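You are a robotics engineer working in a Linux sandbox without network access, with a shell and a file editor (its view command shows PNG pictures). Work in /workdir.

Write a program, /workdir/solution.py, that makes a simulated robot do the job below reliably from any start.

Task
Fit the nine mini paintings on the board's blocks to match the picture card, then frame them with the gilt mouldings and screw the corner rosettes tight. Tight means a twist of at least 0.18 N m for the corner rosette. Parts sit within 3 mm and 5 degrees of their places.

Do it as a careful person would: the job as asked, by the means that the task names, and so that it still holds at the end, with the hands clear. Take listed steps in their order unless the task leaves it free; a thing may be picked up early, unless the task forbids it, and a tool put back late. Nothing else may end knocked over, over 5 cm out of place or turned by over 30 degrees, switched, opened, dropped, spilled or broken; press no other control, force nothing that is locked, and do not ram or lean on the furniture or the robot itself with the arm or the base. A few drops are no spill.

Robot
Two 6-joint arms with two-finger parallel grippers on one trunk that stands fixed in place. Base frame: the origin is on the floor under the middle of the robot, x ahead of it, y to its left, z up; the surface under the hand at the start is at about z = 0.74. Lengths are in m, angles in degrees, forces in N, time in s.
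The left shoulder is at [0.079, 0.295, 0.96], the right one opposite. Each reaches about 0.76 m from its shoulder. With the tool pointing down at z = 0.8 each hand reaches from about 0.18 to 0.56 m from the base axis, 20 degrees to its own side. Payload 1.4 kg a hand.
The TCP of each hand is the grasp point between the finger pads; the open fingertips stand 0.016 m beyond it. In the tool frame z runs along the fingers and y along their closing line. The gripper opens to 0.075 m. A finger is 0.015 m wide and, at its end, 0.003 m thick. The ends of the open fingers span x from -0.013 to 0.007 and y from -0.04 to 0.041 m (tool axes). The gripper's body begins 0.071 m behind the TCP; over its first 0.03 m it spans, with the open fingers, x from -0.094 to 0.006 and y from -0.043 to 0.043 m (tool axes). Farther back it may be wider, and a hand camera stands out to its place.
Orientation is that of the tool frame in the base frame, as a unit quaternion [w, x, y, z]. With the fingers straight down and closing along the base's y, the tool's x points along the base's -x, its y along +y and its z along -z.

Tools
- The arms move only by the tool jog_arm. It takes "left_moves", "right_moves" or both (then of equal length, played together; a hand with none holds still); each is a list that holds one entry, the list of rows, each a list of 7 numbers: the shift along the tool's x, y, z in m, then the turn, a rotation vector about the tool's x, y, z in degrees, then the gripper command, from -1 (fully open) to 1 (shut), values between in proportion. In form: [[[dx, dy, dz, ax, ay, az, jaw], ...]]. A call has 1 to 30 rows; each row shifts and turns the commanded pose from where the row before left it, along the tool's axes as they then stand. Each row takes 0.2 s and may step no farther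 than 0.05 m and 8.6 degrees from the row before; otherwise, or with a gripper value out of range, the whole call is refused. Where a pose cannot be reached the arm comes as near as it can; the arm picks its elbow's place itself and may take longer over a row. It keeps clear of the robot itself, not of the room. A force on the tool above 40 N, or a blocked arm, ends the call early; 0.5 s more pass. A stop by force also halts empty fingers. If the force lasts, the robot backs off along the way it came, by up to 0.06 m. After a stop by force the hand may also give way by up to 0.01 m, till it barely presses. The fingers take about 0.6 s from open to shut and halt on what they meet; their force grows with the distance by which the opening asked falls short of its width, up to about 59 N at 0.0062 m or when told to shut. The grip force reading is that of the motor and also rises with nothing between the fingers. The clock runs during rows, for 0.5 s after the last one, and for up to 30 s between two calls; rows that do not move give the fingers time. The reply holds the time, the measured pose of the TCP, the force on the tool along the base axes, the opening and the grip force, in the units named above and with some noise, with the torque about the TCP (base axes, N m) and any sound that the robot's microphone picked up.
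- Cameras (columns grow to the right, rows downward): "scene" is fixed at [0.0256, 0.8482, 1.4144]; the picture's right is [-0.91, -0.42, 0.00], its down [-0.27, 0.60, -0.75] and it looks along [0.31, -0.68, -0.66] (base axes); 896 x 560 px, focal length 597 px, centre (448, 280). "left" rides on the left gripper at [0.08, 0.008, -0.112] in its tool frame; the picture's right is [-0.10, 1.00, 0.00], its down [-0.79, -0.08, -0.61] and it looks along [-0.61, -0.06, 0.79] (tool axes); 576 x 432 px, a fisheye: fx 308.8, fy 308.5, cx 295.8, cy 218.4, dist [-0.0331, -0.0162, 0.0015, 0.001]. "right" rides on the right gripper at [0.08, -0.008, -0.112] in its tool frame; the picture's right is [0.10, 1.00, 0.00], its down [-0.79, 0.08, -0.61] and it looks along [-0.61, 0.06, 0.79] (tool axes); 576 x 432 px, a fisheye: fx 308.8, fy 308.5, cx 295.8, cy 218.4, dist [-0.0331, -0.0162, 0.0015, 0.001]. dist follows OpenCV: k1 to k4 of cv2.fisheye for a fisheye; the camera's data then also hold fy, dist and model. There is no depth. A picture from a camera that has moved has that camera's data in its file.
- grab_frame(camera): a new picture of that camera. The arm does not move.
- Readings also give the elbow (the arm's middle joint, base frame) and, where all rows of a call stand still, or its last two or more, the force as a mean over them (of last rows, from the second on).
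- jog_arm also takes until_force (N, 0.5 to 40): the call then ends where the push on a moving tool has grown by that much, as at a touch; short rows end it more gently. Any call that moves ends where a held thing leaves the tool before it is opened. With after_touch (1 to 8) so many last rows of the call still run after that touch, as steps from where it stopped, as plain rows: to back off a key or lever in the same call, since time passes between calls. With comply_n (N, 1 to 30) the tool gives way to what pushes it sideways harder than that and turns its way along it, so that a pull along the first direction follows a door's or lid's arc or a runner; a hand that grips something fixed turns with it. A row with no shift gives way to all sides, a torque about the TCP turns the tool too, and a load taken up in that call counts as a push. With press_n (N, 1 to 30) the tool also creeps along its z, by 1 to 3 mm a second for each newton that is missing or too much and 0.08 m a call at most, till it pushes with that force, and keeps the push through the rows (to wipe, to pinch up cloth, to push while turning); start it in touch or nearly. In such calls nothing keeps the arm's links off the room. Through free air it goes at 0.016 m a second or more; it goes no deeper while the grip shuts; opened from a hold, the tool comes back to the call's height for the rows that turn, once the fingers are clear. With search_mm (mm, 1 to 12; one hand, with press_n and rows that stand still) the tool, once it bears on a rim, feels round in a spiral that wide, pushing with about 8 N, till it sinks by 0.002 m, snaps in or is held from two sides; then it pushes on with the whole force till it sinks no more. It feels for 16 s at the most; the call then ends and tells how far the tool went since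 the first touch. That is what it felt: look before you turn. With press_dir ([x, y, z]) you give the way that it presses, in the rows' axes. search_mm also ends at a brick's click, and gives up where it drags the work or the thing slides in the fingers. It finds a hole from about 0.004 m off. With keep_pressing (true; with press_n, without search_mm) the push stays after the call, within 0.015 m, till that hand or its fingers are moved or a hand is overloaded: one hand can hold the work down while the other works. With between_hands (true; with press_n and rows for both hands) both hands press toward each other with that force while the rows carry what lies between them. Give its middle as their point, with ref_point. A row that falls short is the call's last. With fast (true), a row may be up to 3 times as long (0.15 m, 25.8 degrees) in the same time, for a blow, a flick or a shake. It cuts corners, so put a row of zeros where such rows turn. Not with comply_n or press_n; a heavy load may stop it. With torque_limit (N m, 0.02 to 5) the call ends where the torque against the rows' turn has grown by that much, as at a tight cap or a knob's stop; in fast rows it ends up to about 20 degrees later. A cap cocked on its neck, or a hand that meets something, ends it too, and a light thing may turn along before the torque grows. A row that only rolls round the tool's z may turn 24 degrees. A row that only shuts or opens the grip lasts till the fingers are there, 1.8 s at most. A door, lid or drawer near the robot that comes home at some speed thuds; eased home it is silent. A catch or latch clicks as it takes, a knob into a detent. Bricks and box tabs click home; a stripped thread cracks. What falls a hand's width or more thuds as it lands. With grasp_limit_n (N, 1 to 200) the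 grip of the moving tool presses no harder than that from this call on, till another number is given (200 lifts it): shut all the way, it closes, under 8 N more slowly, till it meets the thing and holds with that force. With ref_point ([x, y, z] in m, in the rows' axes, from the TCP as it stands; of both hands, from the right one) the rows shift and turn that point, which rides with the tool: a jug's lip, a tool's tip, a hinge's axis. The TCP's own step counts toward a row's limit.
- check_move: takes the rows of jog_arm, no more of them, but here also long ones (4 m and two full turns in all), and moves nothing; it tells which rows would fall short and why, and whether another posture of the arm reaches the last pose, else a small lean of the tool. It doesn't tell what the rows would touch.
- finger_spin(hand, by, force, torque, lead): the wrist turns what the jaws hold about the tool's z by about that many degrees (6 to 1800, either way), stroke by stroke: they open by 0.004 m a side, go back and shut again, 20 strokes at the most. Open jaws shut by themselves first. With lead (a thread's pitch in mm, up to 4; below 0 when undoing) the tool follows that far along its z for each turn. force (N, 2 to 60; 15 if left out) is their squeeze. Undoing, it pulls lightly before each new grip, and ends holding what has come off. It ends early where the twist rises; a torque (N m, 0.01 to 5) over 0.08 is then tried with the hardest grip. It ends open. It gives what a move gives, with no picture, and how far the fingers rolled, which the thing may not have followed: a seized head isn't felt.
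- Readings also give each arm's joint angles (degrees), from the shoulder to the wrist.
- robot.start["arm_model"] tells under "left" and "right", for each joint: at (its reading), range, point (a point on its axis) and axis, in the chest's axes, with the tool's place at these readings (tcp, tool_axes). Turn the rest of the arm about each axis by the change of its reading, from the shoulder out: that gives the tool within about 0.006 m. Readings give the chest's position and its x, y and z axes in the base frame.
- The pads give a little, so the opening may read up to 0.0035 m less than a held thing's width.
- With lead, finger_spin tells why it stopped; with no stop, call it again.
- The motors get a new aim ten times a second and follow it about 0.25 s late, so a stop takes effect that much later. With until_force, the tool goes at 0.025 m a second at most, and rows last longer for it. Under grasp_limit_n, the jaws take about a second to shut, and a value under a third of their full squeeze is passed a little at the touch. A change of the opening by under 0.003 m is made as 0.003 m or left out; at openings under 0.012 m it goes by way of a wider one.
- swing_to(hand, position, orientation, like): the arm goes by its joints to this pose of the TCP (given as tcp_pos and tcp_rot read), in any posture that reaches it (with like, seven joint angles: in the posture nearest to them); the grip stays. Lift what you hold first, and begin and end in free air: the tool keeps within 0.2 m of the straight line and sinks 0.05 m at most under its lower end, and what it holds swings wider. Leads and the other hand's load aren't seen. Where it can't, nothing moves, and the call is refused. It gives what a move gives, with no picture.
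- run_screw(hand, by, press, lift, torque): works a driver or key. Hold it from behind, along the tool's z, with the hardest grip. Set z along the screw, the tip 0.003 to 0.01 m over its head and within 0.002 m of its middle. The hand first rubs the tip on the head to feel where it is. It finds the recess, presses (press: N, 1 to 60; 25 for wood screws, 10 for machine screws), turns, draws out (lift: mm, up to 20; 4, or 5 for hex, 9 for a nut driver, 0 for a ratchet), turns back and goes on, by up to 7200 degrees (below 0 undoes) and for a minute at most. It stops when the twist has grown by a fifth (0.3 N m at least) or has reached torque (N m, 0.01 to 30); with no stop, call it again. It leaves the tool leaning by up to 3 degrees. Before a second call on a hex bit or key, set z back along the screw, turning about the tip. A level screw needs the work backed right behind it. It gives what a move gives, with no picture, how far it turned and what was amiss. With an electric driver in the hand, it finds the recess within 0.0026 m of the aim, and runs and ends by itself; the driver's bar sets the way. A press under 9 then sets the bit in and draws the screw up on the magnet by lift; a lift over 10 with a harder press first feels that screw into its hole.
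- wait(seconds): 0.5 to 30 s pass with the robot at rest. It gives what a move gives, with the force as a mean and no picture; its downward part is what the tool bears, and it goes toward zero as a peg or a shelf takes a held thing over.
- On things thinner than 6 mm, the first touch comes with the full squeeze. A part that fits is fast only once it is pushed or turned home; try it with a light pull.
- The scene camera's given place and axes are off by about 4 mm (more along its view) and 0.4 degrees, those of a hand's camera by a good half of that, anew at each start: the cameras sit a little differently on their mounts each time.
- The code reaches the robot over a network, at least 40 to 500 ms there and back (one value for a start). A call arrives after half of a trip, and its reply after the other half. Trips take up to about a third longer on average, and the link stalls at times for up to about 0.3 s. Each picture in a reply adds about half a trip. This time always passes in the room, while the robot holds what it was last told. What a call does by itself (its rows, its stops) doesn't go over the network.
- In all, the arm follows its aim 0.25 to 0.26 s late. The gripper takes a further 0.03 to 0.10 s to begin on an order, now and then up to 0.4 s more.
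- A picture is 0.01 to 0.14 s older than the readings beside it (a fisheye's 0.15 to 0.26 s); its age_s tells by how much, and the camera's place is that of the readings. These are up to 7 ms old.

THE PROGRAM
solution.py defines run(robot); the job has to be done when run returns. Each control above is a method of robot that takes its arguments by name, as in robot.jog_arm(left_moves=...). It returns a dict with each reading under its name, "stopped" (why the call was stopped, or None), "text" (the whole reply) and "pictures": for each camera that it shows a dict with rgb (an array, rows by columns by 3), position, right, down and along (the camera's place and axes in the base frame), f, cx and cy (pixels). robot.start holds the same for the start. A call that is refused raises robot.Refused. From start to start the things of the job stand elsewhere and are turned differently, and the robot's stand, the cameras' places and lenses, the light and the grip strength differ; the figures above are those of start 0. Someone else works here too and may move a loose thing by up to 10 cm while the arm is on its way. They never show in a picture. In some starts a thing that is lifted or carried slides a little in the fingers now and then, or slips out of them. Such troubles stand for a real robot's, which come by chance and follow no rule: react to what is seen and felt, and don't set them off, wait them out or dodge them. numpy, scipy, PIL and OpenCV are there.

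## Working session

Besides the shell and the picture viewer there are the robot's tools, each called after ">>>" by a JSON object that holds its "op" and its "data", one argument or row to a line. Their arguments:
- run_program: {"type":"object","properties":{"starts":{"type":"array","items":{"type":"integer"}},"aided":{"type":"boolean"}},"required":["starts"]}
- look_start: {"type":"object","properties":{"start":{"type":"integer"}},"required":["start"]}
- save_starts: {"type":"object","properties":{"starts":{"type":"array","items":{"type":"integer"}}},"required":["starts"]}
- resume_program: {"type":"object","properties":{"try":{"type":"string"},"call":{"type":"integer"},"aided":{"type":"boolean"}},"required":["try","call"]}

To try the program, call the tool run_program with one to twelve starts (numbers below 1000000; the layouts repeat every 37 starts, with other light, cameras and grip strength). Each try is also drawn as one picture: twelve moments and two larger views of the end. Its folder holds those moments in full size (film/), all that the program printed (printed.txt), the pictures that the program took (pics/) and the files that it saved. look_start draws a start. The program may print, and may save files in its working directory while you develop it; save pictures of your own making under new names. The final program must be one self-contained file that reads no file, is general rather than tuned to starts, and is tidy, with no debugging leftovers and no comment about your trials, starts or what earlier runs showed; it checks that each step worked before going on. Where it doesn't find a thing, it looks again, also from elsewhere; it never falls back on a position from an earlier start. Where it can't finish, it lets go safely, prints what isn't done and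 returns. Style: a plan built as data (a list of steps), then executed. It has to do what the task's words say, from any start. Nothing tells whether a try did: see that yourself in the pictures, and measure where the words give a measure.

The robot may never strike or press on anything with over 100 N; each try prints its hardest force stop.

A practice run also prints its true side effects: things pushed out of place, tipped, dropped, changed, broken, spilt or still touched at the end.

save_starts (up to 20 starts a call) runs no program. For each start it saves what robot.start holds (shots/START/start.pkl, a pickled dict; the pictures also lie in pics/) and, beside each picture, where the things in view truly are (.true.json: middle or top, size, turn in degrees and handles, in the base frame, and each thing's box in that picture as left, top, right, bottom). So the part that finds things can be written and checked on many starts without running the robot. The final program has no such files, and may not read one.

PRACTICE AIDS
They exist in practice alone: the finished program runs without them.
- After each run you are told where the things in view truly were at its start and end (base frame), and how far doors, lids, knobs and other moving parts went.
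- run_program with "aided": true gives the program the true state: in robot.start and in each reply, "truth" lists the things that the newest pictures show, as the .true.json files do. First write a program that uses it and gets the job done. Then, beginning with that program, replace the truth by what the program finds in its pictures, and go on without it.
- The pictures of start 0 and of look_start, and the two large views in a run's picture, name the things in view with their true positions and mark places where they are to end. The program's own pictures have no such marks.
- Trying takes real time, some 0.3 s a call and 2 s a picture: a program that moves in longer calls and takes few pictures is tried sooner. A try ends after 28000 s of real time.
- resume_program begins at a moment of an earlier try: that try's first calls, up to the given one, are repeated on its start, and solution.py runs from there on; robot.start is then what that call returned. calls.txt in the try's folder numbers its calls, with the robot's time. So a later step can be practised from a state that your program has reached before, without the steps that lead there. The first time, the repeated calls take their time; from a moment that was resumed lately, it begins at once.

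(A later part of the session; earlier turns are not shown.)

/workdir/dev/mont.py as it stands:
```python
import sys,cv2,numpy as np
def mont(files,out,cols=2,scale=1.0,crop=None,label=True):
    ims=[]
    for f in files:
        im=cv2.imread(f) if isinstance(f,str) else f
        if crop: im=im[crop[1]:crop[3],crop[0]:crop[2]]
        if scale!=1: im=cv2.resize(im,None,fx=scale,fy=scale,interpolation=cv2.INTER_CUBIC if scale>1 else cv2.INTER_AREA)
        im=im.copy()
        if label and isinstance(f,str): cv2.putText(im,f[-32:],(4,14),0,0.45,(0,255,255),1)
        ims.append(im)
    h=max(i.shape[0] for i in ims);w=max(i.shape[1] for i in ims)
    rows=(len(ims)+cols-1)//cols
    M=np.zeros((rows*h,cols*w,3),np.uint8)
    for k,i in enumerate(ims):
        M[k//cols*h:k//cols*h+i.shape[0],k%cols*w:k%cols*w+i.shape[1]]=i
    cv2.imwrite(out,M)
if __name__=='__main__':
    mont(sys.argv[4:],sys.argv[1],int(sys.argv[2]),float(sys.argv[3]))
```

View /workdir/tmp/ends057a.png

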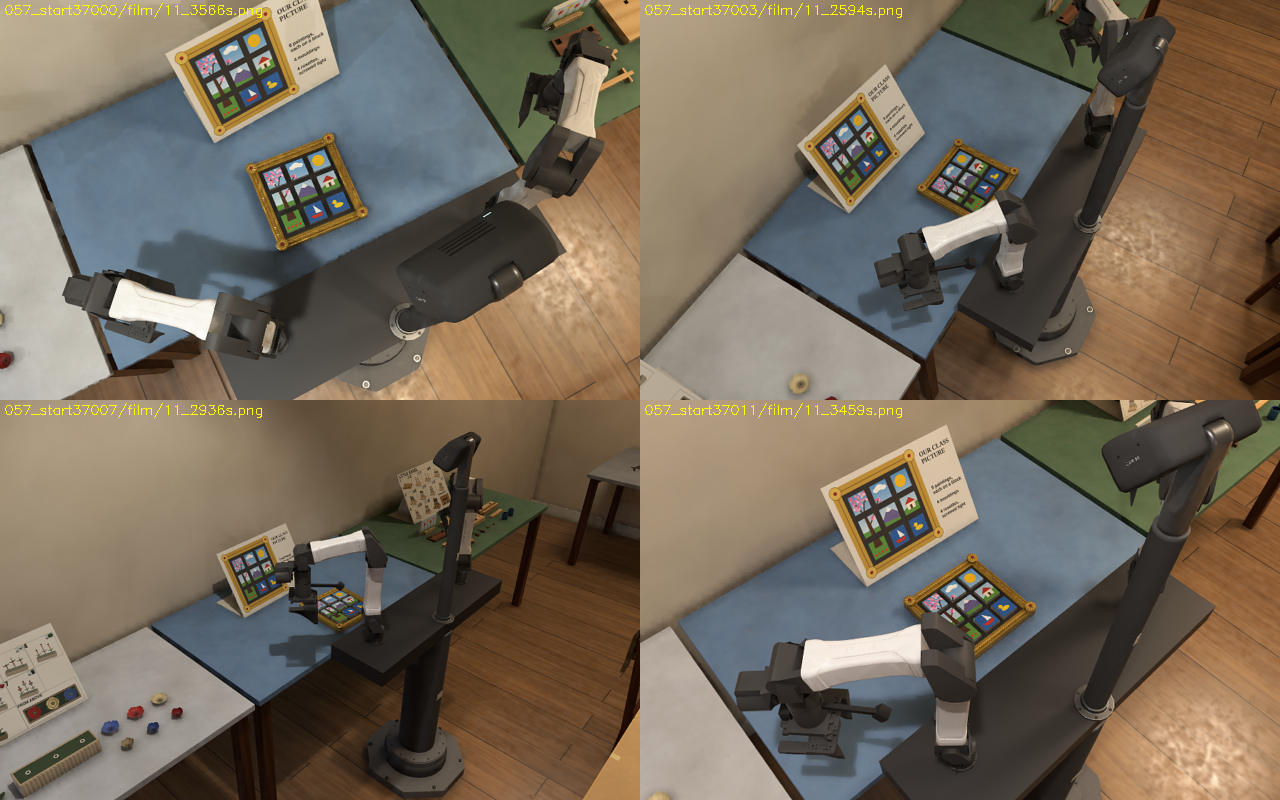

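```bash
cd /workdir; for s in 37000 37003 37007 37011 37015 37020 37026 37031; do echo $s $(ls runs/057_start$s/pics/*.png | xargs -n1 basename | sort -n | tail -6); done; tail -12 runs/057_start37003/calls.txt | cut -c1-200
```

```text
37000 2019_right.png 2021_right.png 2024_left.png 2027_left.png 2042_left.png 2044_left.png
37003 1533_left.png 1535_left.png 1538_left.png 1540_left.png 1554_left.png 1556_left.png
37007 1832_left.png 1834_left.png 1836_left.png 1838_left.png 1861_left.png 1863_left.png
37011 1835_right.png 1838_right.png 1840_right.png 1842_right.png 1844_right.png 1846_right.png
37015 1583_left.png 1585_left.png 1587_left.png 1589_left.png 1606_left.png 1608_left.png
37020 1547_right.png 1549_right.png 1552_left.png 1555_left.png 1585_left.png 1587_left.png
37026 1591_left.png 1593_left.png 1595_left.png 1600_left.png 1615_left.png 1617_left.png
37031 1535_left.png 1537_left.png 1539_left.png 1541_left.png 1584_left.png 1586_left.png
1477 2575.4 s jog_arm
1478 2577.0 s jog_arm
1479 2578.7 s jog_arm
1480 2580.3 s jog_arm
1481 2582.0 s jog_arm
1482 2583.0 s jog_arm
1483 2584.3 s jog_arm
1484 2586.7 s jog_arm
1485 2586.9 s grab_frame
1486 2589.3 s jog_arm
1487 2589.5 s grab_frame
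1488 2594.4 s jog_arm
```

View /workdir/tmp/ends057b.png

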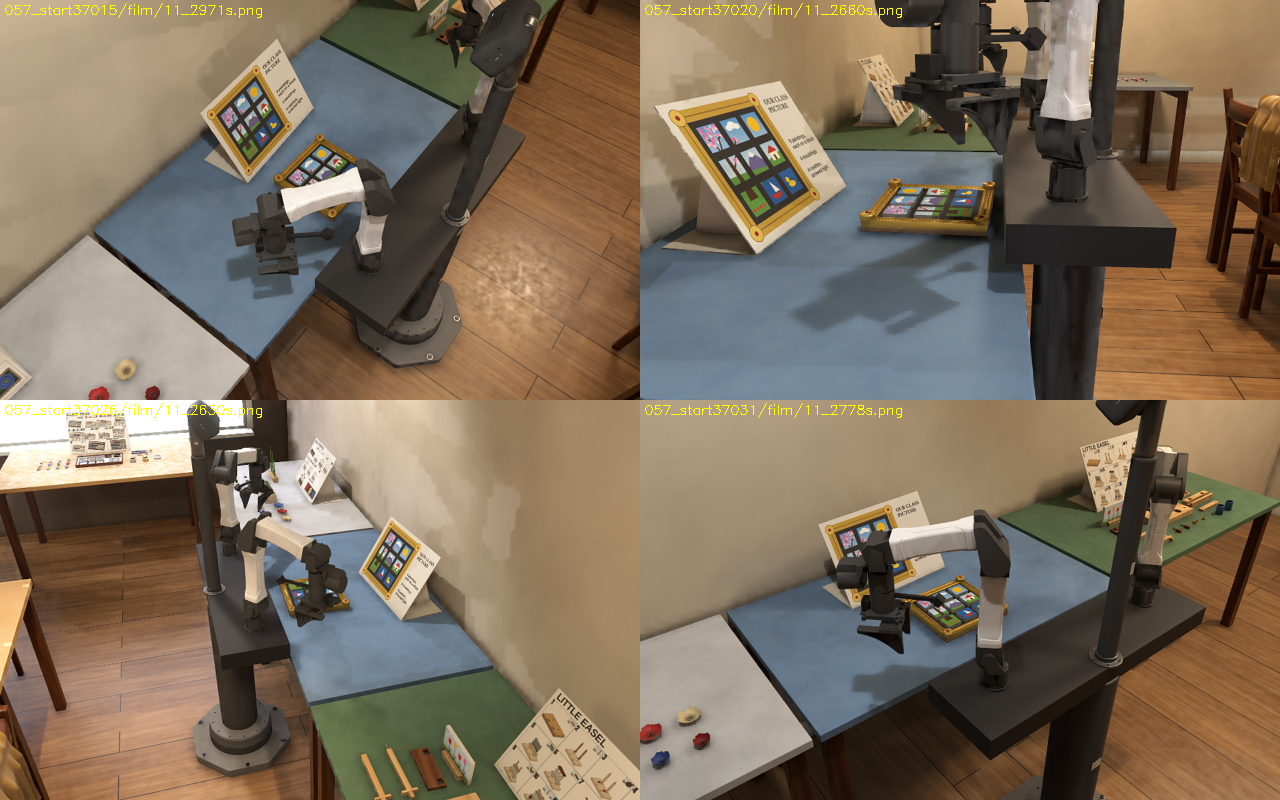

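```bash
cd /workdir; cat > dev/lastpics.sh <<'E'
#!/bin/bash
# usage: lastpics.sh OUT dirs...
out=$1; shift
f=""
for d in "$@"; do f="$f $d/pics/$(ls $d/pics/*.png | xargs -n1 basename | sort -n | tail -1)"; done
python dev/mont.py $out 2 1.2 $f
E
chmod +x dev/lastpics.sh; dev/lastpics.sh tmp/last057a.png runs/057_start{37000,37003,37007,37011}; dev/lastpics.sh tmp/last057b.png runs/057_start{37015,37020,37026,37031}
```

```text
(no output)
```

View /workdir/tmp/last057a.png

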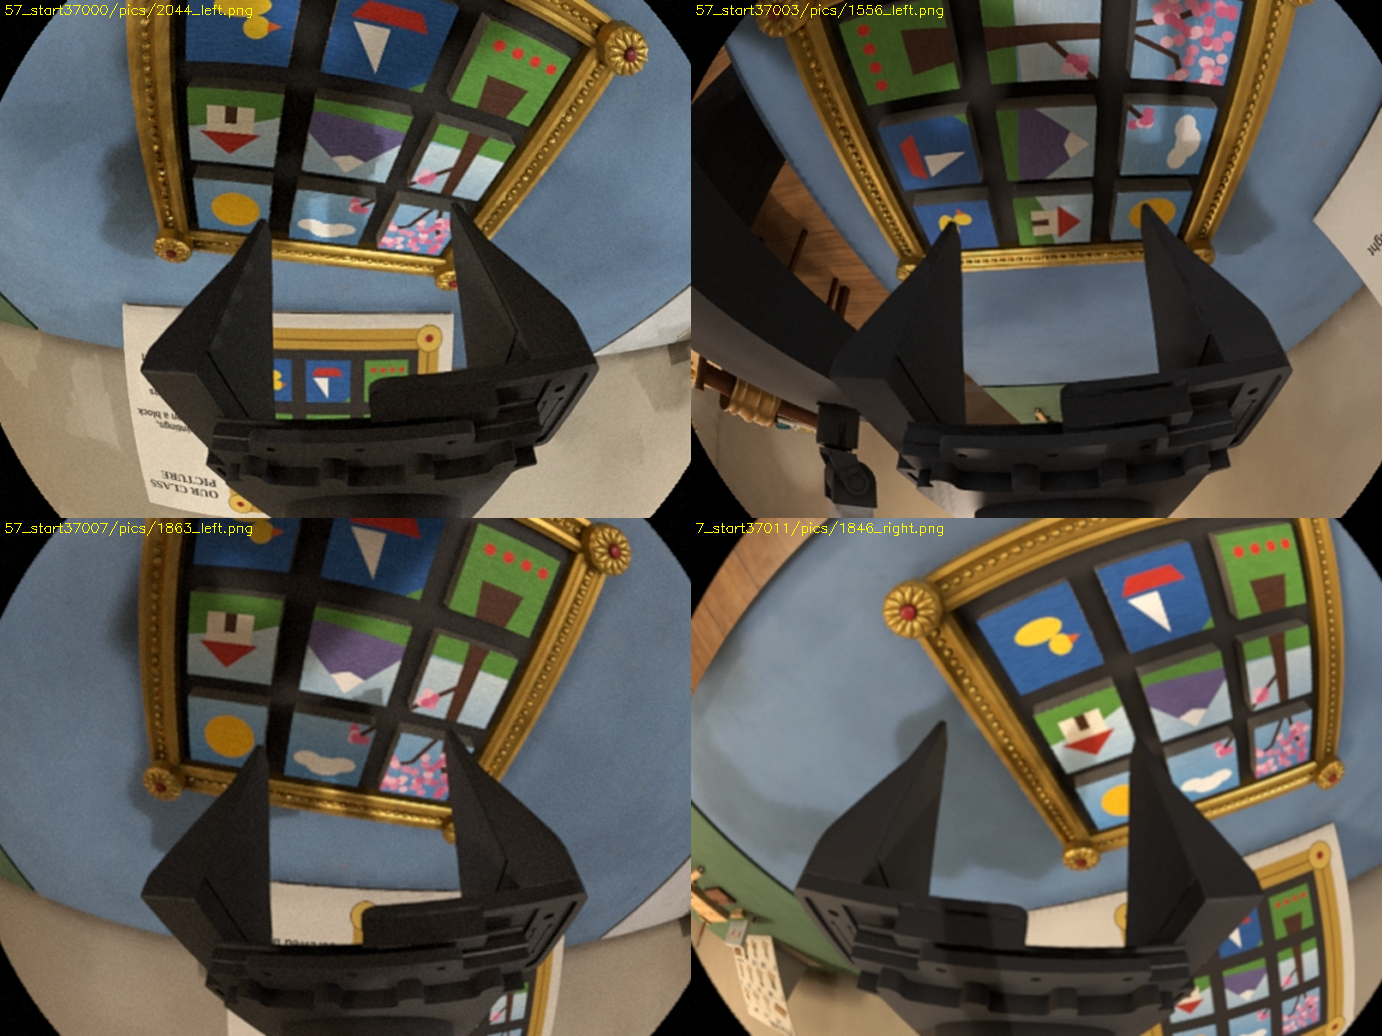

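View /workdir/tmp/last057b.png

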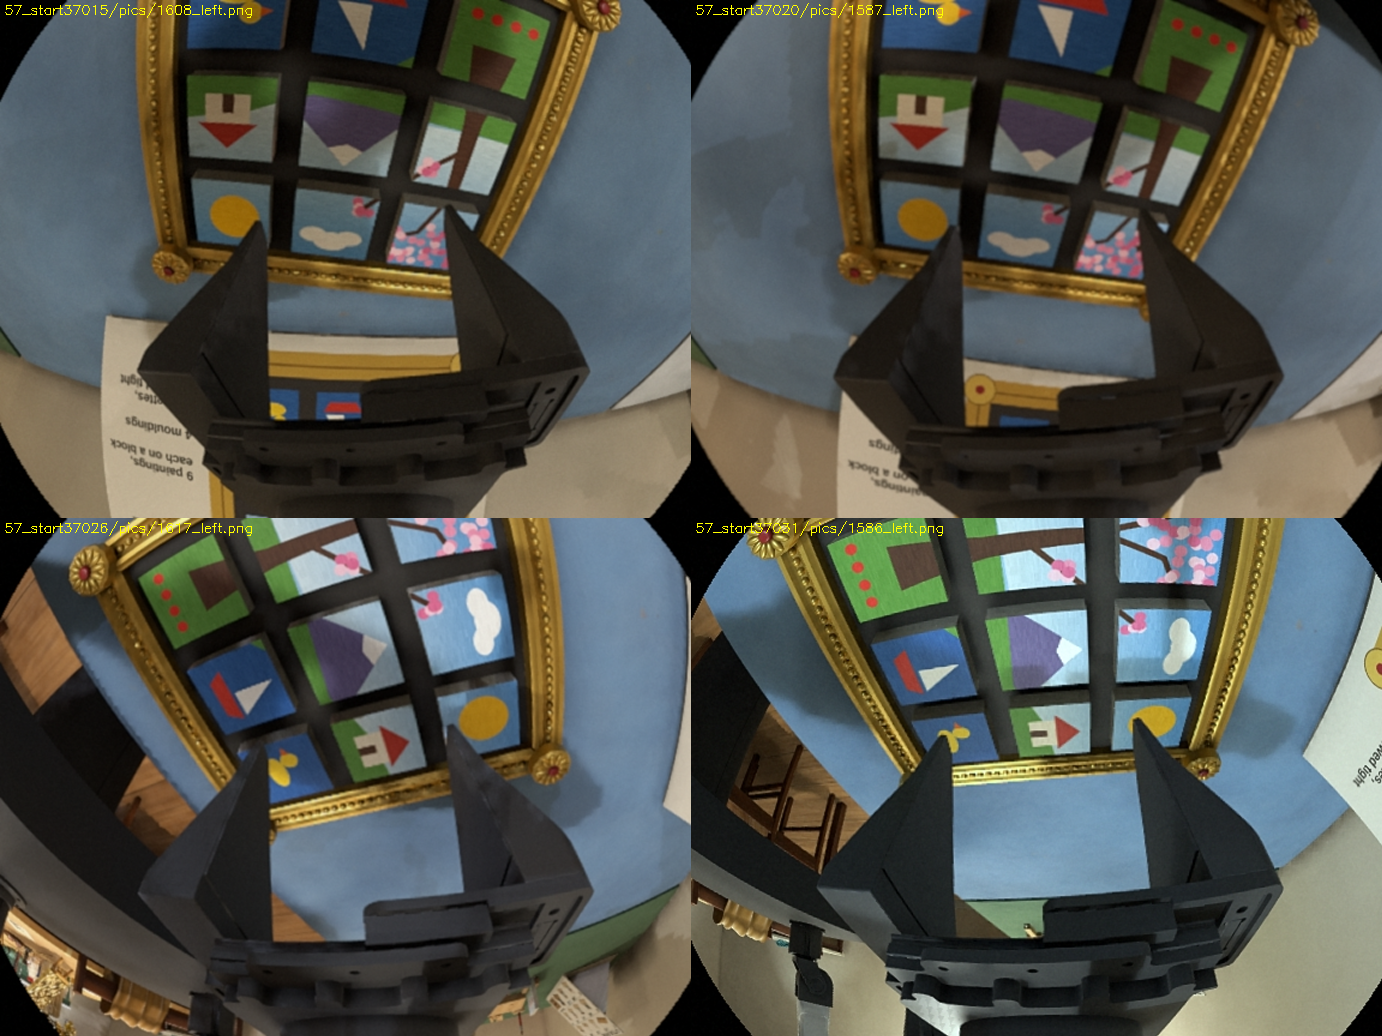

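>>> {"op": "run_program", "data": {
  "starts": [37002,37006,37012,37016,37022,37027,37032,37035]
}}

```text
start 37002: the program ran to its end; ended at 2693 s after 1544 calls; force stops 0; side effects: none; picture: runs/058_start37002/film.png
truly, at the start (base frame, m): mounting board middle [0.373, 0.0, 0.757], turned -92.0 degrees; mini painting middle [0.368, 0.487, 0.746], turned 86.0 degrees; mini painting middle [0.568, 0.012, 0.746], turned -81.0 degrees; mini painting middle [0.549, 0.354, 0.746], turned 73.0 degrees; mini painting middle [0.478, 0.434, 0.746], turned 64.0 degrees; mini painting middle [0.234, 0.267, 0.746], turned -46.0 degrees; mini painting middle [0.52, 0.213, 0.746], turned -102.0 degrees; mini painting middle [0.26, 0.448, 0.746], turned 92.0 degrees; mini painting middle [0.353, 0.207, 0.746], turned -161.0 degrees; mini painting middle [0.357, 0.359, 0.746], turned 95.0 degrees; gilt moulding middle [0.388, -0.462, 0.747], turned 160.0 degrees; gilt moulding middle [0.393, -0.194, 0.747], turned -3.0 degrees; gilt moulding middle [0.339, -0.274, 0.747], turned -168.0 degrees; gilt moulding middle [0.608, -0.337, 0.747], turned 99.0 degrees; corner rosette middle [0.304, -0.36, 0.746], turned 53.0 degrees; corner rosette middle [0.52, -0.297, 0.746], turned -156.0 degrees
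truly, at the end (base frame, m): mounting board middle [0.4, 0.006, 0.757], turned -91.0 degrees; mini painting middle [0.468, 0.07, 0.762], turned -92.0 degrees; mini painting middle [0.466, 0.003, 0.762], turned -91.0 degrees; mini painting middle [0.464, -0.062, 0.762], turned -91.0 degrees; mini painting middle [0.402, 0.071, 0.762], turned -91.0 degrees; mini painting middle [0.4, 0.006, 0.762], turned -92.0 degrees; mini painting middle [0.399, -0.061, 0.762], turned -91.0 degrees; mini painting middle [0.336, 0.073, 0.762], turned -91.0 degrees; mini painting middle [0.335, 0.007, 0.762], turned -92.0 degrees; mini painting middle [0.333, -0.059, 0.762], turned -91.0 degrees; gilt moulding middle [0.404, 0.12, 0.759], turned 178.0 degrees; gilt moulding middle [0.516, 0.003, 0.759], turned 88.0 degrees; gilt moulding middle [0.398, -0.109, 0.759], turned -1.0 degrees; gilt moulding middle [0.286, 0.009, 0.759], turned -91.0 degrees; corner rosette middle [0.282, -0.107, 0.772], turned 58.0 degrees; corner rosette middle [0.512, -0.112, 0.772], turned -52.0 degrees
fit painting 3: stopped in row 5 (left hand): the held thing left the tool; the commanded pose is now the measured one
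Done.

start 37006: the program ran to its end; ended at 2657 s after 1591 calls; force stops 0; side effects: none; picture: runs/058_start37006/film.png
truly, at the start (base frame, m): mounting board middle [0.428, 0.094, 0.757], turned -17.0 degrees; mini painting middle [0.423, 0.527, 0.746], turned -89.0 degrees; mini painting middle [0.215, 0.188, 0.746], turned 92.0 degrees; mini painting middle [0.628, 0.414, 0.746], turned 73.0 degrees; mini painting middle [0.49, 0.431, 0.746], turned 122.0 degrees; mini painting middle [0.315, 0.507, 0.746], turned -173.0 degrees; mini painting middle [0.268, 0.302, 0.746], turned 151.0 degrees; mini painting middle [0.367, 0.378, 0.746], turned -3.0 degrees; mini painting middle [0.537, 0.326, 0.746], turned -141.0 degrees; mini painting middle [0.362, 0.306, 0.746], turned 5.0 degrees; gilt moulding middle [0.352, -0.1, 0.747], turned -1.0 degrees; gilt moulding middle [0.401, -0.152, 0.747], turned -178.0 degrees; gilt moulding middle [0.38, -0.202, 0.747], turned -180.0 degrees; gilt moulding middle [0.408, -0.251, 0.747], turned -4.0 degrees; corner rosette middle [0.27, -0.319, 0.746], turned -41.0 degrees; corner rosette middle [0.57, -0.305, 0.746], turned 79.0 degrees
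truly, at the end (base frame, m): mounting board middle [0.426, 0.084, 0.757], turned -3.0 degrees; mini painting middle [0.496, 0.146, 0.762], turned -93.0 degrees; mini painting middle [0.492, 0.08, 0.762], turned -93.0 degrees; mini painting middle [0.488, 0.014, 0.762], turned -93.0 degrees; mini painting middle [0.43, 0.15, 0.762], turned -93.0 degrees; mini painting middle [0.426, 0.085, 0.762], turned -93.0 degrees; mini painting middle [0.422, 0.018, 0.762], turned -93.0 degrees; mini painting middle [0.364, 0.154, 0.762], turned -93.0 degrees; mini painting middle [0.36, 0.088, 0.762], turned -93.0 degrees; mini painting middle [0.356, 0.022, 0.762], turned -93.0 degrees; gilt moulding middle [0.418, -0.03, 0.759], turned -3.0 degrees; gilt moulding middle [0.541, 0.077, 0.759], turned 87.0 degrees; gilt moulding middle [0.434, 0.199, 0.759], turned 177.0 degrees; gilt moulding middle [0.312, 0.092, 0.759], turned -93.0 degrees; corner rosette middle [0.305, -0.024, 0.772], turned -54.0 degrees; corner rosette middle [0.318, 0.206, 0.772], turned 3.0 degrees
fit painting 7: the painting is not where it was
Done.

start 37012: the program ran to its end; ended at 3218 s after 1910 calls; force stops 1, the hardest at 40 N; side effects: none; picture: runs/058_start37012/film.png
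truly, at the start (base frame, m): mounting board middle [0.451, -0.028, 0.757], turned -92.0 degrees; mini painting middle [0.546, 0.158, 0.746], turned 93.0 degrees; mini painting middle [0.665, 0.203, 0.746], turned -158.0 degrees; mini painting middle [0.656, 0.048, 0.746], turned 124.0 degrees; mini painting middle [0.609, 0.29, 0.746], turned -121.0 degrees; mini painting middle [0.369, 0.402, 0.746], turned 50.0 degrees; mini painting middle [0.44, 0.169, 0.746], turned 1.0 degrees; mini painting middle [0.33, 0.218, 0.746], turned -43.0 degrees; mini painting middle [0.457, 0.405, 0.746], turned -89.0 degrees; mini painting middle [0.472, 0.293, 0.746], turned 12.0 degrees; gilt moulding middle [0.467, -0.264, 0.747], turned -7.0 degrees; gilt moulding middle [0.662, -0.258, 0.747], turned 90.0 degrees; gilt moulding middle [0.475, -0.35, 0.747], turned 173.0 degrees; gilt moulding middle [0.675, -0.529, 0.747], turned 86.0 degrees; corner rosette middle [0.375, -0.425, 0.746], turned -20.0 degrees; corner rosette middle [0.31, -0.342, 0.746], turned -157.0 degrees
truly, at the end (base frame, m): mounting board middle [0.438, -0.016, 0.757], turned -96.0 degrees; mini painting middle [0.511, 0.043, 0.762], turned -96.0 degrees; mini painting middle [0.504, -0.023, 0.762], turned -96.0 degrees; mini painting middle [0.497, -0.088, 0.762], turned -96.0 degrees; mini painting middle [0.445, 0.049, 0.762], turned -96.0 degrees; mini painting middle [0.438, -0.016, 0.762], turned -96.0 degrees; mini painting middle [0.432, -0.082, 0.762], turned -96.0 degrees; mini painting middle [0.379, 0.056, 0.762], turned -96.0 degrees; mini painting middle [0.373, -0.009, 0.762], turned -96.0 degrees; mini painting middle [0.366, -0.075, 0.762], turned -96.0 degrees; gilt moulding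 middle [0.552, -0.027, 0.759], turned 84.0 degrees; gilt moulding middle [0.426, -0.131, 0.759], turned -6.0 degrees; gilt moulding middle [0.449, 0.098, 0.759], turned 174.0 degrees; gilt moulding middle [0.324, -0.005, 0.759], turned -96.0 degrees; corner rosette middle [0.335, 0.11, 0.772], turned -29.0 degrees; corner rosette middle [0.564, 0.086, 0.772], turned 127.0 degrees
lay moulding 4: stopped in row 3 (right hand): the force on the tool passed its limit at 40 N (the readings are from after the stop); the commanded pose is now the measured one
start rosette 4: the rosette does not go onto its stud
Done.

start 37016: the program ran to its end; ended at 2485 s after 1473 calls; force stops 0; side effects: none; picture: runs/058_start37016/film.png
truly, at the start (base frame, m): mounting board middle [0.402, 0.03, 0.757], turned -94.0 degrees; mini painting middle [0.472, 0.315, 0.746], turned -91.0 degrees; mini painting middle [0.301, 0.224, 0.746], turned -162.0 degrees; mini painting middle [0.399, 0.417, 0.746], turned -67.0 degrees; mini painting middle [0.564, 0.319, 0.746], turned 27.0 degrees; mini painting middle [0.288, 0.307, 0.746], turned 63.0 degrees; mini painting middle [0.314, 0.513, 0.746], turned -115.0 degrees; mini painting middle [0.448, 0.556, 0.746], turned -31.0 degrees; mini painting middle [0.264, 0.398, 0.746], turned -58.0 degrees; mini painting middle [0.449, 0.22, 0.746], turned -121.0 degrees; gilt moulding middle [0.388, -0.144, 0.747], turned 3.0 degrees; gilt moulding middle [0.387, -0.196, 0.747], turned 177.0 degrees; gilt moulding middle [0.38, -0.252, 0.747], turned -180.0 degrees; gilt moulding middle [0.566, -0.413, 0.747], turned 3.0 degrees; corner rosette middle [0.652, -0.18, 0.746], turned 149.0 degrees; corner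 rosette middle [0.346, -0.362, 0.746], turned 30.0 degrees
truly, at the end (base frame, m): mounting board middle [0.399, 0.029, 0.757], turned -92.0 degrees; mini painting middle [0.467, 0.092, 0.762], turned -92.0 degrees; mini painting middle [0.464, 0.026, 0.762], turned -92.0 degrees; mini painting middle [0.463, -0.039, 0.762], turned -92.0 degrees; mini painting middle [0.401, 0.094, 0.762], turned -92.0 degrees; mini painting middle [0.399, 0.029, 0.762], turned -93.0 degrees; mini painting middle [0.397, -0.037, 0.762], turned -92.0 degrees; mini painting middle [0.335, 0.097, 0.762], turned -92.0 degrees; mini painting middle [0.333, 0.031, 0.762], turned -92.0 degrees; mini painting middle [0.331, -0.035, 0.762], turned -92.0 degrees; gilt moulding middle [0.393, -0.087, 0.759], turned -2.0 degrees; gilt moulding middle [0.403, 0.143, 0.759], turned 178.0 degrees; gilt moulding middle [0.284, 0.033, 0.759], turned -92.0 degrees; gilt moulding middle [0.513, 0.024, 0.759], turned 88.0 degrees; corner rosette middle [0.288, 0.148, 0.772], turned 166.0 degrees; corner rosette middle [0.51, -0.09, 0.772], turned 85.0 degrees
lay moulding 2: the moulding is not where it was
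Done.

start 37022: the program ran to its end; ended at 2845 s after 1575 calls; force stops 0; side effects: none; picture: runs/058_start37022/film.png
truly, at the start (base frame, m): mounting board middle [0.43, 0.09, 0.757], turned -90.0 degrees; mini painting middle [0.619, 0.227, 0.746], turned -66.0 degrees; mini painting middle [0.41, 0.275, 0.746], turned 88.0 degrees; mini painting middle [0.28, 0.368, 0.746], turned 3.0 degrees; mini painting middle [0.423, 0.57, 0.746], turned -148.0 degrees; mini painting middle [0.423, 0.451, 0.746], turned -44.0 degrees; mini painting middle [0.397, 0.353, 0.746], turned 4.0 degrees; mini painting middle [0.599, 0.552, 0.746], turned 165.0 degrees; mini painting middle [0.641, 0.112, 0.746], turned 38.0 degrees; mini painting middle [0.587, 0.429, 0.746], turned -105.0 degrees; gilt moulding middle [0.505, -0.084, 0.747], turned 177.0 degrees; gilt moulding middle [0.361, -0.146, 0.747], turned -179.0 degrees; gilt moulding middle [0.484, -0.209, 0.747], turned 176.0 degrees; gilt moulding middle [0.43, -0.258, 0.747], turned 0.0 degrees; corner rosette middle [0.472, -0.325, 0.746], turned 152.0 degrees; corner rosette middle [0.523, -0.459, 0.746], turned -33.0 degrees
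truly, at the end (base frame, m): mounting board middle [0.428, 0.081, 0.757], turned -88.0 degrees; mini painting middle [0.491, 0.149, 0.762], turned -87.0 degrees; mini painting middle [0.494, 0.083, 0.762], turned -88.0 degrees; mini painting middle [0.496, 0.017, 0.762], turned -88.0 degrees; mini painting middle [0.425, 0.147, 0.762], turned -88.0 degrees; mini painting middle [0.428, 0.081, 0.762], turned -88.0 degrees; mini painting middle [0.43, 0.015, 0.762], turned -88.0 degrees; mini painting middle [0.359, 0.144, 0.762], turned -88.0 degrees; mini painting middle [0.362, 0.079, 0.762], turned -87.0 degrees; mini painting middle [0.364, 0.012, 0.762], turned -88.0 degrees; gilt moulding middle [0.425, 0.197, 0.759], turned -178.0 degrees; gilt moulding middle [0.313, 0.078, 0.759], turned -88.0 degrees; gilt moulding middle [0.432, -0.033, 0.759], turned 2.0 degrees; gilt moulding middle [0.543, 0.085, 0.759], turned 92.0 degrees; corner rosette middle [0.547, -0.029, 0.772], turned -149.0 degrees; corner rosette middle [0.539, 0.2, 0.772], turned -143.0 degrees
bring the board within reach: the moulding is not where it was
Done.

start 37027: the program ran to its end; ended at 3467 s after 1669 calls; force stops 0; side effects: none; picture: runs/058_start37027/film.png
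truly, at the start (base frame, m): mounting board middle [0.563, 0.078, 0.757], turned -96.0 degrees; mini painting middle [0.652, 0.366, 0.746], turned -34.0 degrees; mini painting middle [0.338, 0.08, 0.746], turned 155.0 degrees; mini painting middle [0.441, 0.479, 0.746], turned -124.0 degrees; mini painting middle [0.539, 0.546, 0.746], turned -84.0 degrees; mini painting middle [0.345, 0.47, 0.746], turned 33.0 degrees; mini painting middle [0.557, 0.456, 0.746], turned -113.0 degrees; mini painting middle [0.621, 0.264, 0.746], turned 99.0 degrees; mini painting middle [0.408, 0.27, 0.746], turned -118.0 degrees; mini painting middle [0.502, 0.323, 0.746], turned -16.0 degrees; gilt moulding middle [0.493, -0.119, 0.747], turned 6.0 degrees; gilt moulding middle [0.487, -0.2, 0.747], turned -174.0 degrees; gilt moulding middle [0.447, -0.258, 0.747], turned 179.0 degrees; gilt moulding middle [0.49, -0.335, 0.747], turned -3.0 degrees; corner rosette middle [0.362, -0.415, 0.746], turned 169.0 degrees; corner rosette middle [0.519, -0.416, 0.746], turned 79.0 degrees
truly, at the end (base frame, m): mounting board middle [0.539, 0.07, 0.757], turned -90.0 degrees; mini painting middle [0.604, 0.136, 0.762], turned -90.0 degrees; mini painting middle [0.604, 0.07, 0.762], turned -90.0 degrees; mini painting middle [0.605, 0.004, 0.762], turned -90.0 degrees; mini painting middle [0.538, 0.136, 0.762], turned -90.0 degrees; mini painting middle [0.539, 0.071, 0.762], turned -90.0 degrees; mini painting middle [0.539, 0.004, 0.762], turned -90.0 degrees; mini painting middle [0.472, 0.136, 0.762], turned -90.0 degrees; mini painting middle [0.472, 0.07, 0.762], turned -90.0 degrees; mini painting middle [0.473, 0.004, 0.762], turned -90.0 degrees; gilt moulding middle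 [0.538, -0.044, 0.759], turned 0.0 degrees; gilt moulding middle [0.424, 0.07, 0.759], turned -90.0 degrees; gilt moulding middle [0.539, 0.186, 0.759], turned 179.0 degrees; gilt moulding middle [0.655, 0.07, 0.759], turned 90.0 degrees; corner rosette middle [0.653, 0.186, 0.772], turned 122.0 degrees; corner rosette middle [0.424, -0.045, 0.772], turned 99.0 degrees
Done.

start 37032: the program ran to its end; ended at 2667 s after 1664 calls; force stops 0; side effects: none; picture: runs/058_start37032/film.png
truly, at the start (base frame, m): mounting board middle [0.549, -0.022, 0.757], turned -92.0 degrees; mini painting middle [0.577, 0.174, 0.746], turned 24.0 degrees; mini painting middle [0.341, 0.223, 0.746], turned -145.0 degrees; mini painting middle [0.434, 0.172, 0.746], turned 178.0 degrees; mini painting middle [0.555, 0.269, 0.746], turned -84.0 degrees; mini painting middle [0.388, 0.395, 0.746], turned -122.0 degrees; mini painting middle [0.66, 0.153, 0.746], turned 86.0 degrees; mini painting middle [0.595, 0.482, 0.746], turned 3.0 degrees; mini painting middle [0.495, 0.37, 0.746], turned 146.0 degrees; mini painting middle [0.728, 0.287, 0.746], turned -81.0 degrees; gilt moulding middle [0.476, -0.196, 0.747], turned -1.0 degrees; gilt moulding middle [0.426, -0.255, 0.747], turned 177.0 degrees; gilt moulding middle [0.478, -0.308, 0.747], turned -180.0 degrees; gilt moulding middle [0.46, -0.384, 0.747], turned -1.0 degrees; corner rosette middle [0.439, -0.508, 0.746], turned -69.0 degrees; corner rosette middle [0.339, -0.464, 0.746], turned 161.0 degrees
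truly, at the end (base frame, m): mounting board middle [0.519, -0.017, 0.757], turned -94.0 degrees; mini painting middle [0.589, 0.044, 0.762], turned -94.0 degrees; mini painting middle [0.584, -0.022, 0.762], turned -93.0 degrees; mini painting middle [0.58, -0.088, 0.762], turned -93.0 degrees; mini painting middle [0.523, 0.049, 0.762], turned -93.0 degrees; mini painting middle [0.519, -0.018, 0.762], turned -94.0 degrees; mini painting middle [0.514, -0.083, 0.762], turned -94.0 degrees; mini painting middle [0.457, 0.052, 0.762], turned -94.0 degrees; mini painting middle [0.453, -0.014, 0.762], turned -94.0 degrees; mini painting middle [0.448, -0.079, 0.762], turned -94.0 degrees; gilt moulding middle [0.512, -0.132, 0.759], turned -4.0 degrees; gilt moulding middle [0.404, -0.011, 0.759], turned -94.0 degrees; gilt moulding middle [0.527, 0.098, 0.759], turned 177.0 degrees; gilt moulding middle [0.633, -0.025, 0.759], turned 87.0 degrees; corner rosette middle [0.626, -0.139, 0.772], turned -22.0 degrees; corner rosette middle [0.64, 0.09, 0.772], turned 125.0 degrees
fit painting 3: the painting is not where it was
Done.

start 37035: the program ran to its end; ended at 2928 s after 1729 calls; force stops 0; side effects: none; picture: runs/058_start37035/film.png
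truly, at the start (base frame, m): mounting board middle [0.45, -0.064, 0.757], turned -93.0 degrees; mini painting middle [0.629, 0.375, 0.746], turned 138.0 degrees; mini painting middle [0.355, 0.207, 0.746], turned 168.0 degrees; mini painting middle [0.433, 0.326, 0.746], turned -164.0 degrees; mini painting middle [0.567, 0.276, 0.746], turned -39.0 degrees; mini painting middle [0.542, 0.382, 0.746], turned 151.0 degrees; mini painting middle [0.485, 0.14, 0.746], turned -34.0 degrees; mini painting middle [0.319, 0.329, 0.746], turned 59.0 degrees; mini painting middle [0.593, 0.194, 0.746], turned -10.0 degrees; mini painting middle [0.279, 0.174, 0.746], turned 87.0 degrees; gilt moulding middle [0.384, -0.243, 0.747], turned 2.0 degrees; gilt moulding middle [0.48, -0.301, 0.747], turned 175.0 degrees; gilt moulding middle [0.43, -0.352, 0.747], turned -180.0 degrees; gilt moulding middle [0.536, -0.564, 0.747], turned -16.0 degrees; corner rosette middle [0.633, -0.423, 0.746], turned 16.0 degrees; corner rosette middle [0.508, -0.407, 0.746], turned -60.0 degrees
truly, at the end (base frame, m): mounting board middle [0.433, -0.047, 0.757], turned -94.0 degrees; mini painting middle [0.503, 0.015, 0.762], turned -93.0 degrees; mini painting middle [0.499, -0.051, 0.762], turned -94.0 degrees; mini painting middle [0.495, -0.117, 0.762], turned -94.0 degrees; mini painting middle [0.437, 0.019, 0.762], turned -94.0 degrees; mini painting middle [0.434, -0.048, 0.762], turned -94.0 degrees; mini painting middle [0.429, -0.113, 0.762], turned -94.0 degrees; mini painting middle [0.372, 0.023, 0.762], turned -94.0 degrees; mini painting middle [0.367, -0.043, 0.762], turned -94.0 degrees; mini painting middle [0.363, -0.109, 0.762], turned -94.0 degrees; gilt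 moulding middle [0.548, -0.055, 0.759], turned 86.0 degrees; gilt moulding middle [0.318, -0.041, 0.759], turned -94.0 degrees; gilt moulding middle [0.44, 0.067, 0.759], turned 176.0 degrees; gilt moulding middle [0.426, -0.162, 0.759], turned -4.0 degrees; corner rosette middle [0.311, -0.155, 0.772], turned 69.0 degrees; corner rosette middle [0.555, 0.06, 0.772], turned -97.0 degrees
lay moulding 1: stopped in row 6 (right hand): the held thing left the tool; the commanded pose is now the measured one
lay moulding 3: stopped in row 6 (right hand): the held thing left the tool; the commanded pose is now the measured one
start rosette 3: stopped in row 5 (right hand): the held thing left the tool; the commanded pose is now the measured one
start rosette 4: the rosette is not where it was
start rosette 4: the rosette does not go onto its stud
Done.
```

```bash
cd /workdir; cmp solution.py tmp/plain_057.py && echo same; ls; ls dev; dev/lastpics.sh tmp/last058a.png runs/058_start{37002,37006,37012,37016}; dev/lastpics.sh tmp/last058b.png runs/058_start{37022,37027,37032,37035}; ls shots | head -50 | tr '\n' ' '
```

```text
same
dev
pics
runs
shots
solution.py
src
start0
tmp
N
SKIP
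__pycache__
ba.py
base.py
bfit.py
build.py
darm.py
e1.py
e2.py
e3.py
ed.py
epv.py
exp.py
fl.sh
lab.py
lastpics.sh
layouts.py
mont.py
mv.py
old
p_drag.py
p_drift.py
p_drop.py
p_exp.py
p_one.py
p_peck.py
p_roll.py
p_survey.py
runner.py
rv.py
t1.py
t10.py
t11.py
t12.py
t13.py
t14.py
t15.py
t16.py
t2.py
t20.py
t3.py
t4.py
t5.py
t6.py
t7.py
t8.py
t9.py
t_b3.py
t_back.py
t_board.py
t_board2.py
t_c.py
t_c2.py
t_ep.py
t_fd.py
t_find.py
t_flip.py
t_fp.py
t_gfp.py
t_gilt.py
t_gold.py
t_j.py
t_load.py
t_load2.py
t_meet.py
t_out.py
t_pd.py
t_pp.py
t_slip.py
t_x.py
tm.py
tr.sh
vis.py
0 1 10 11 12 13 14 15 16 17 18 19 2 20 21 22 23 24 25 26 27 28 29 3 30 31 32 33 34 35 36 4 5 6 7 8 9 
```

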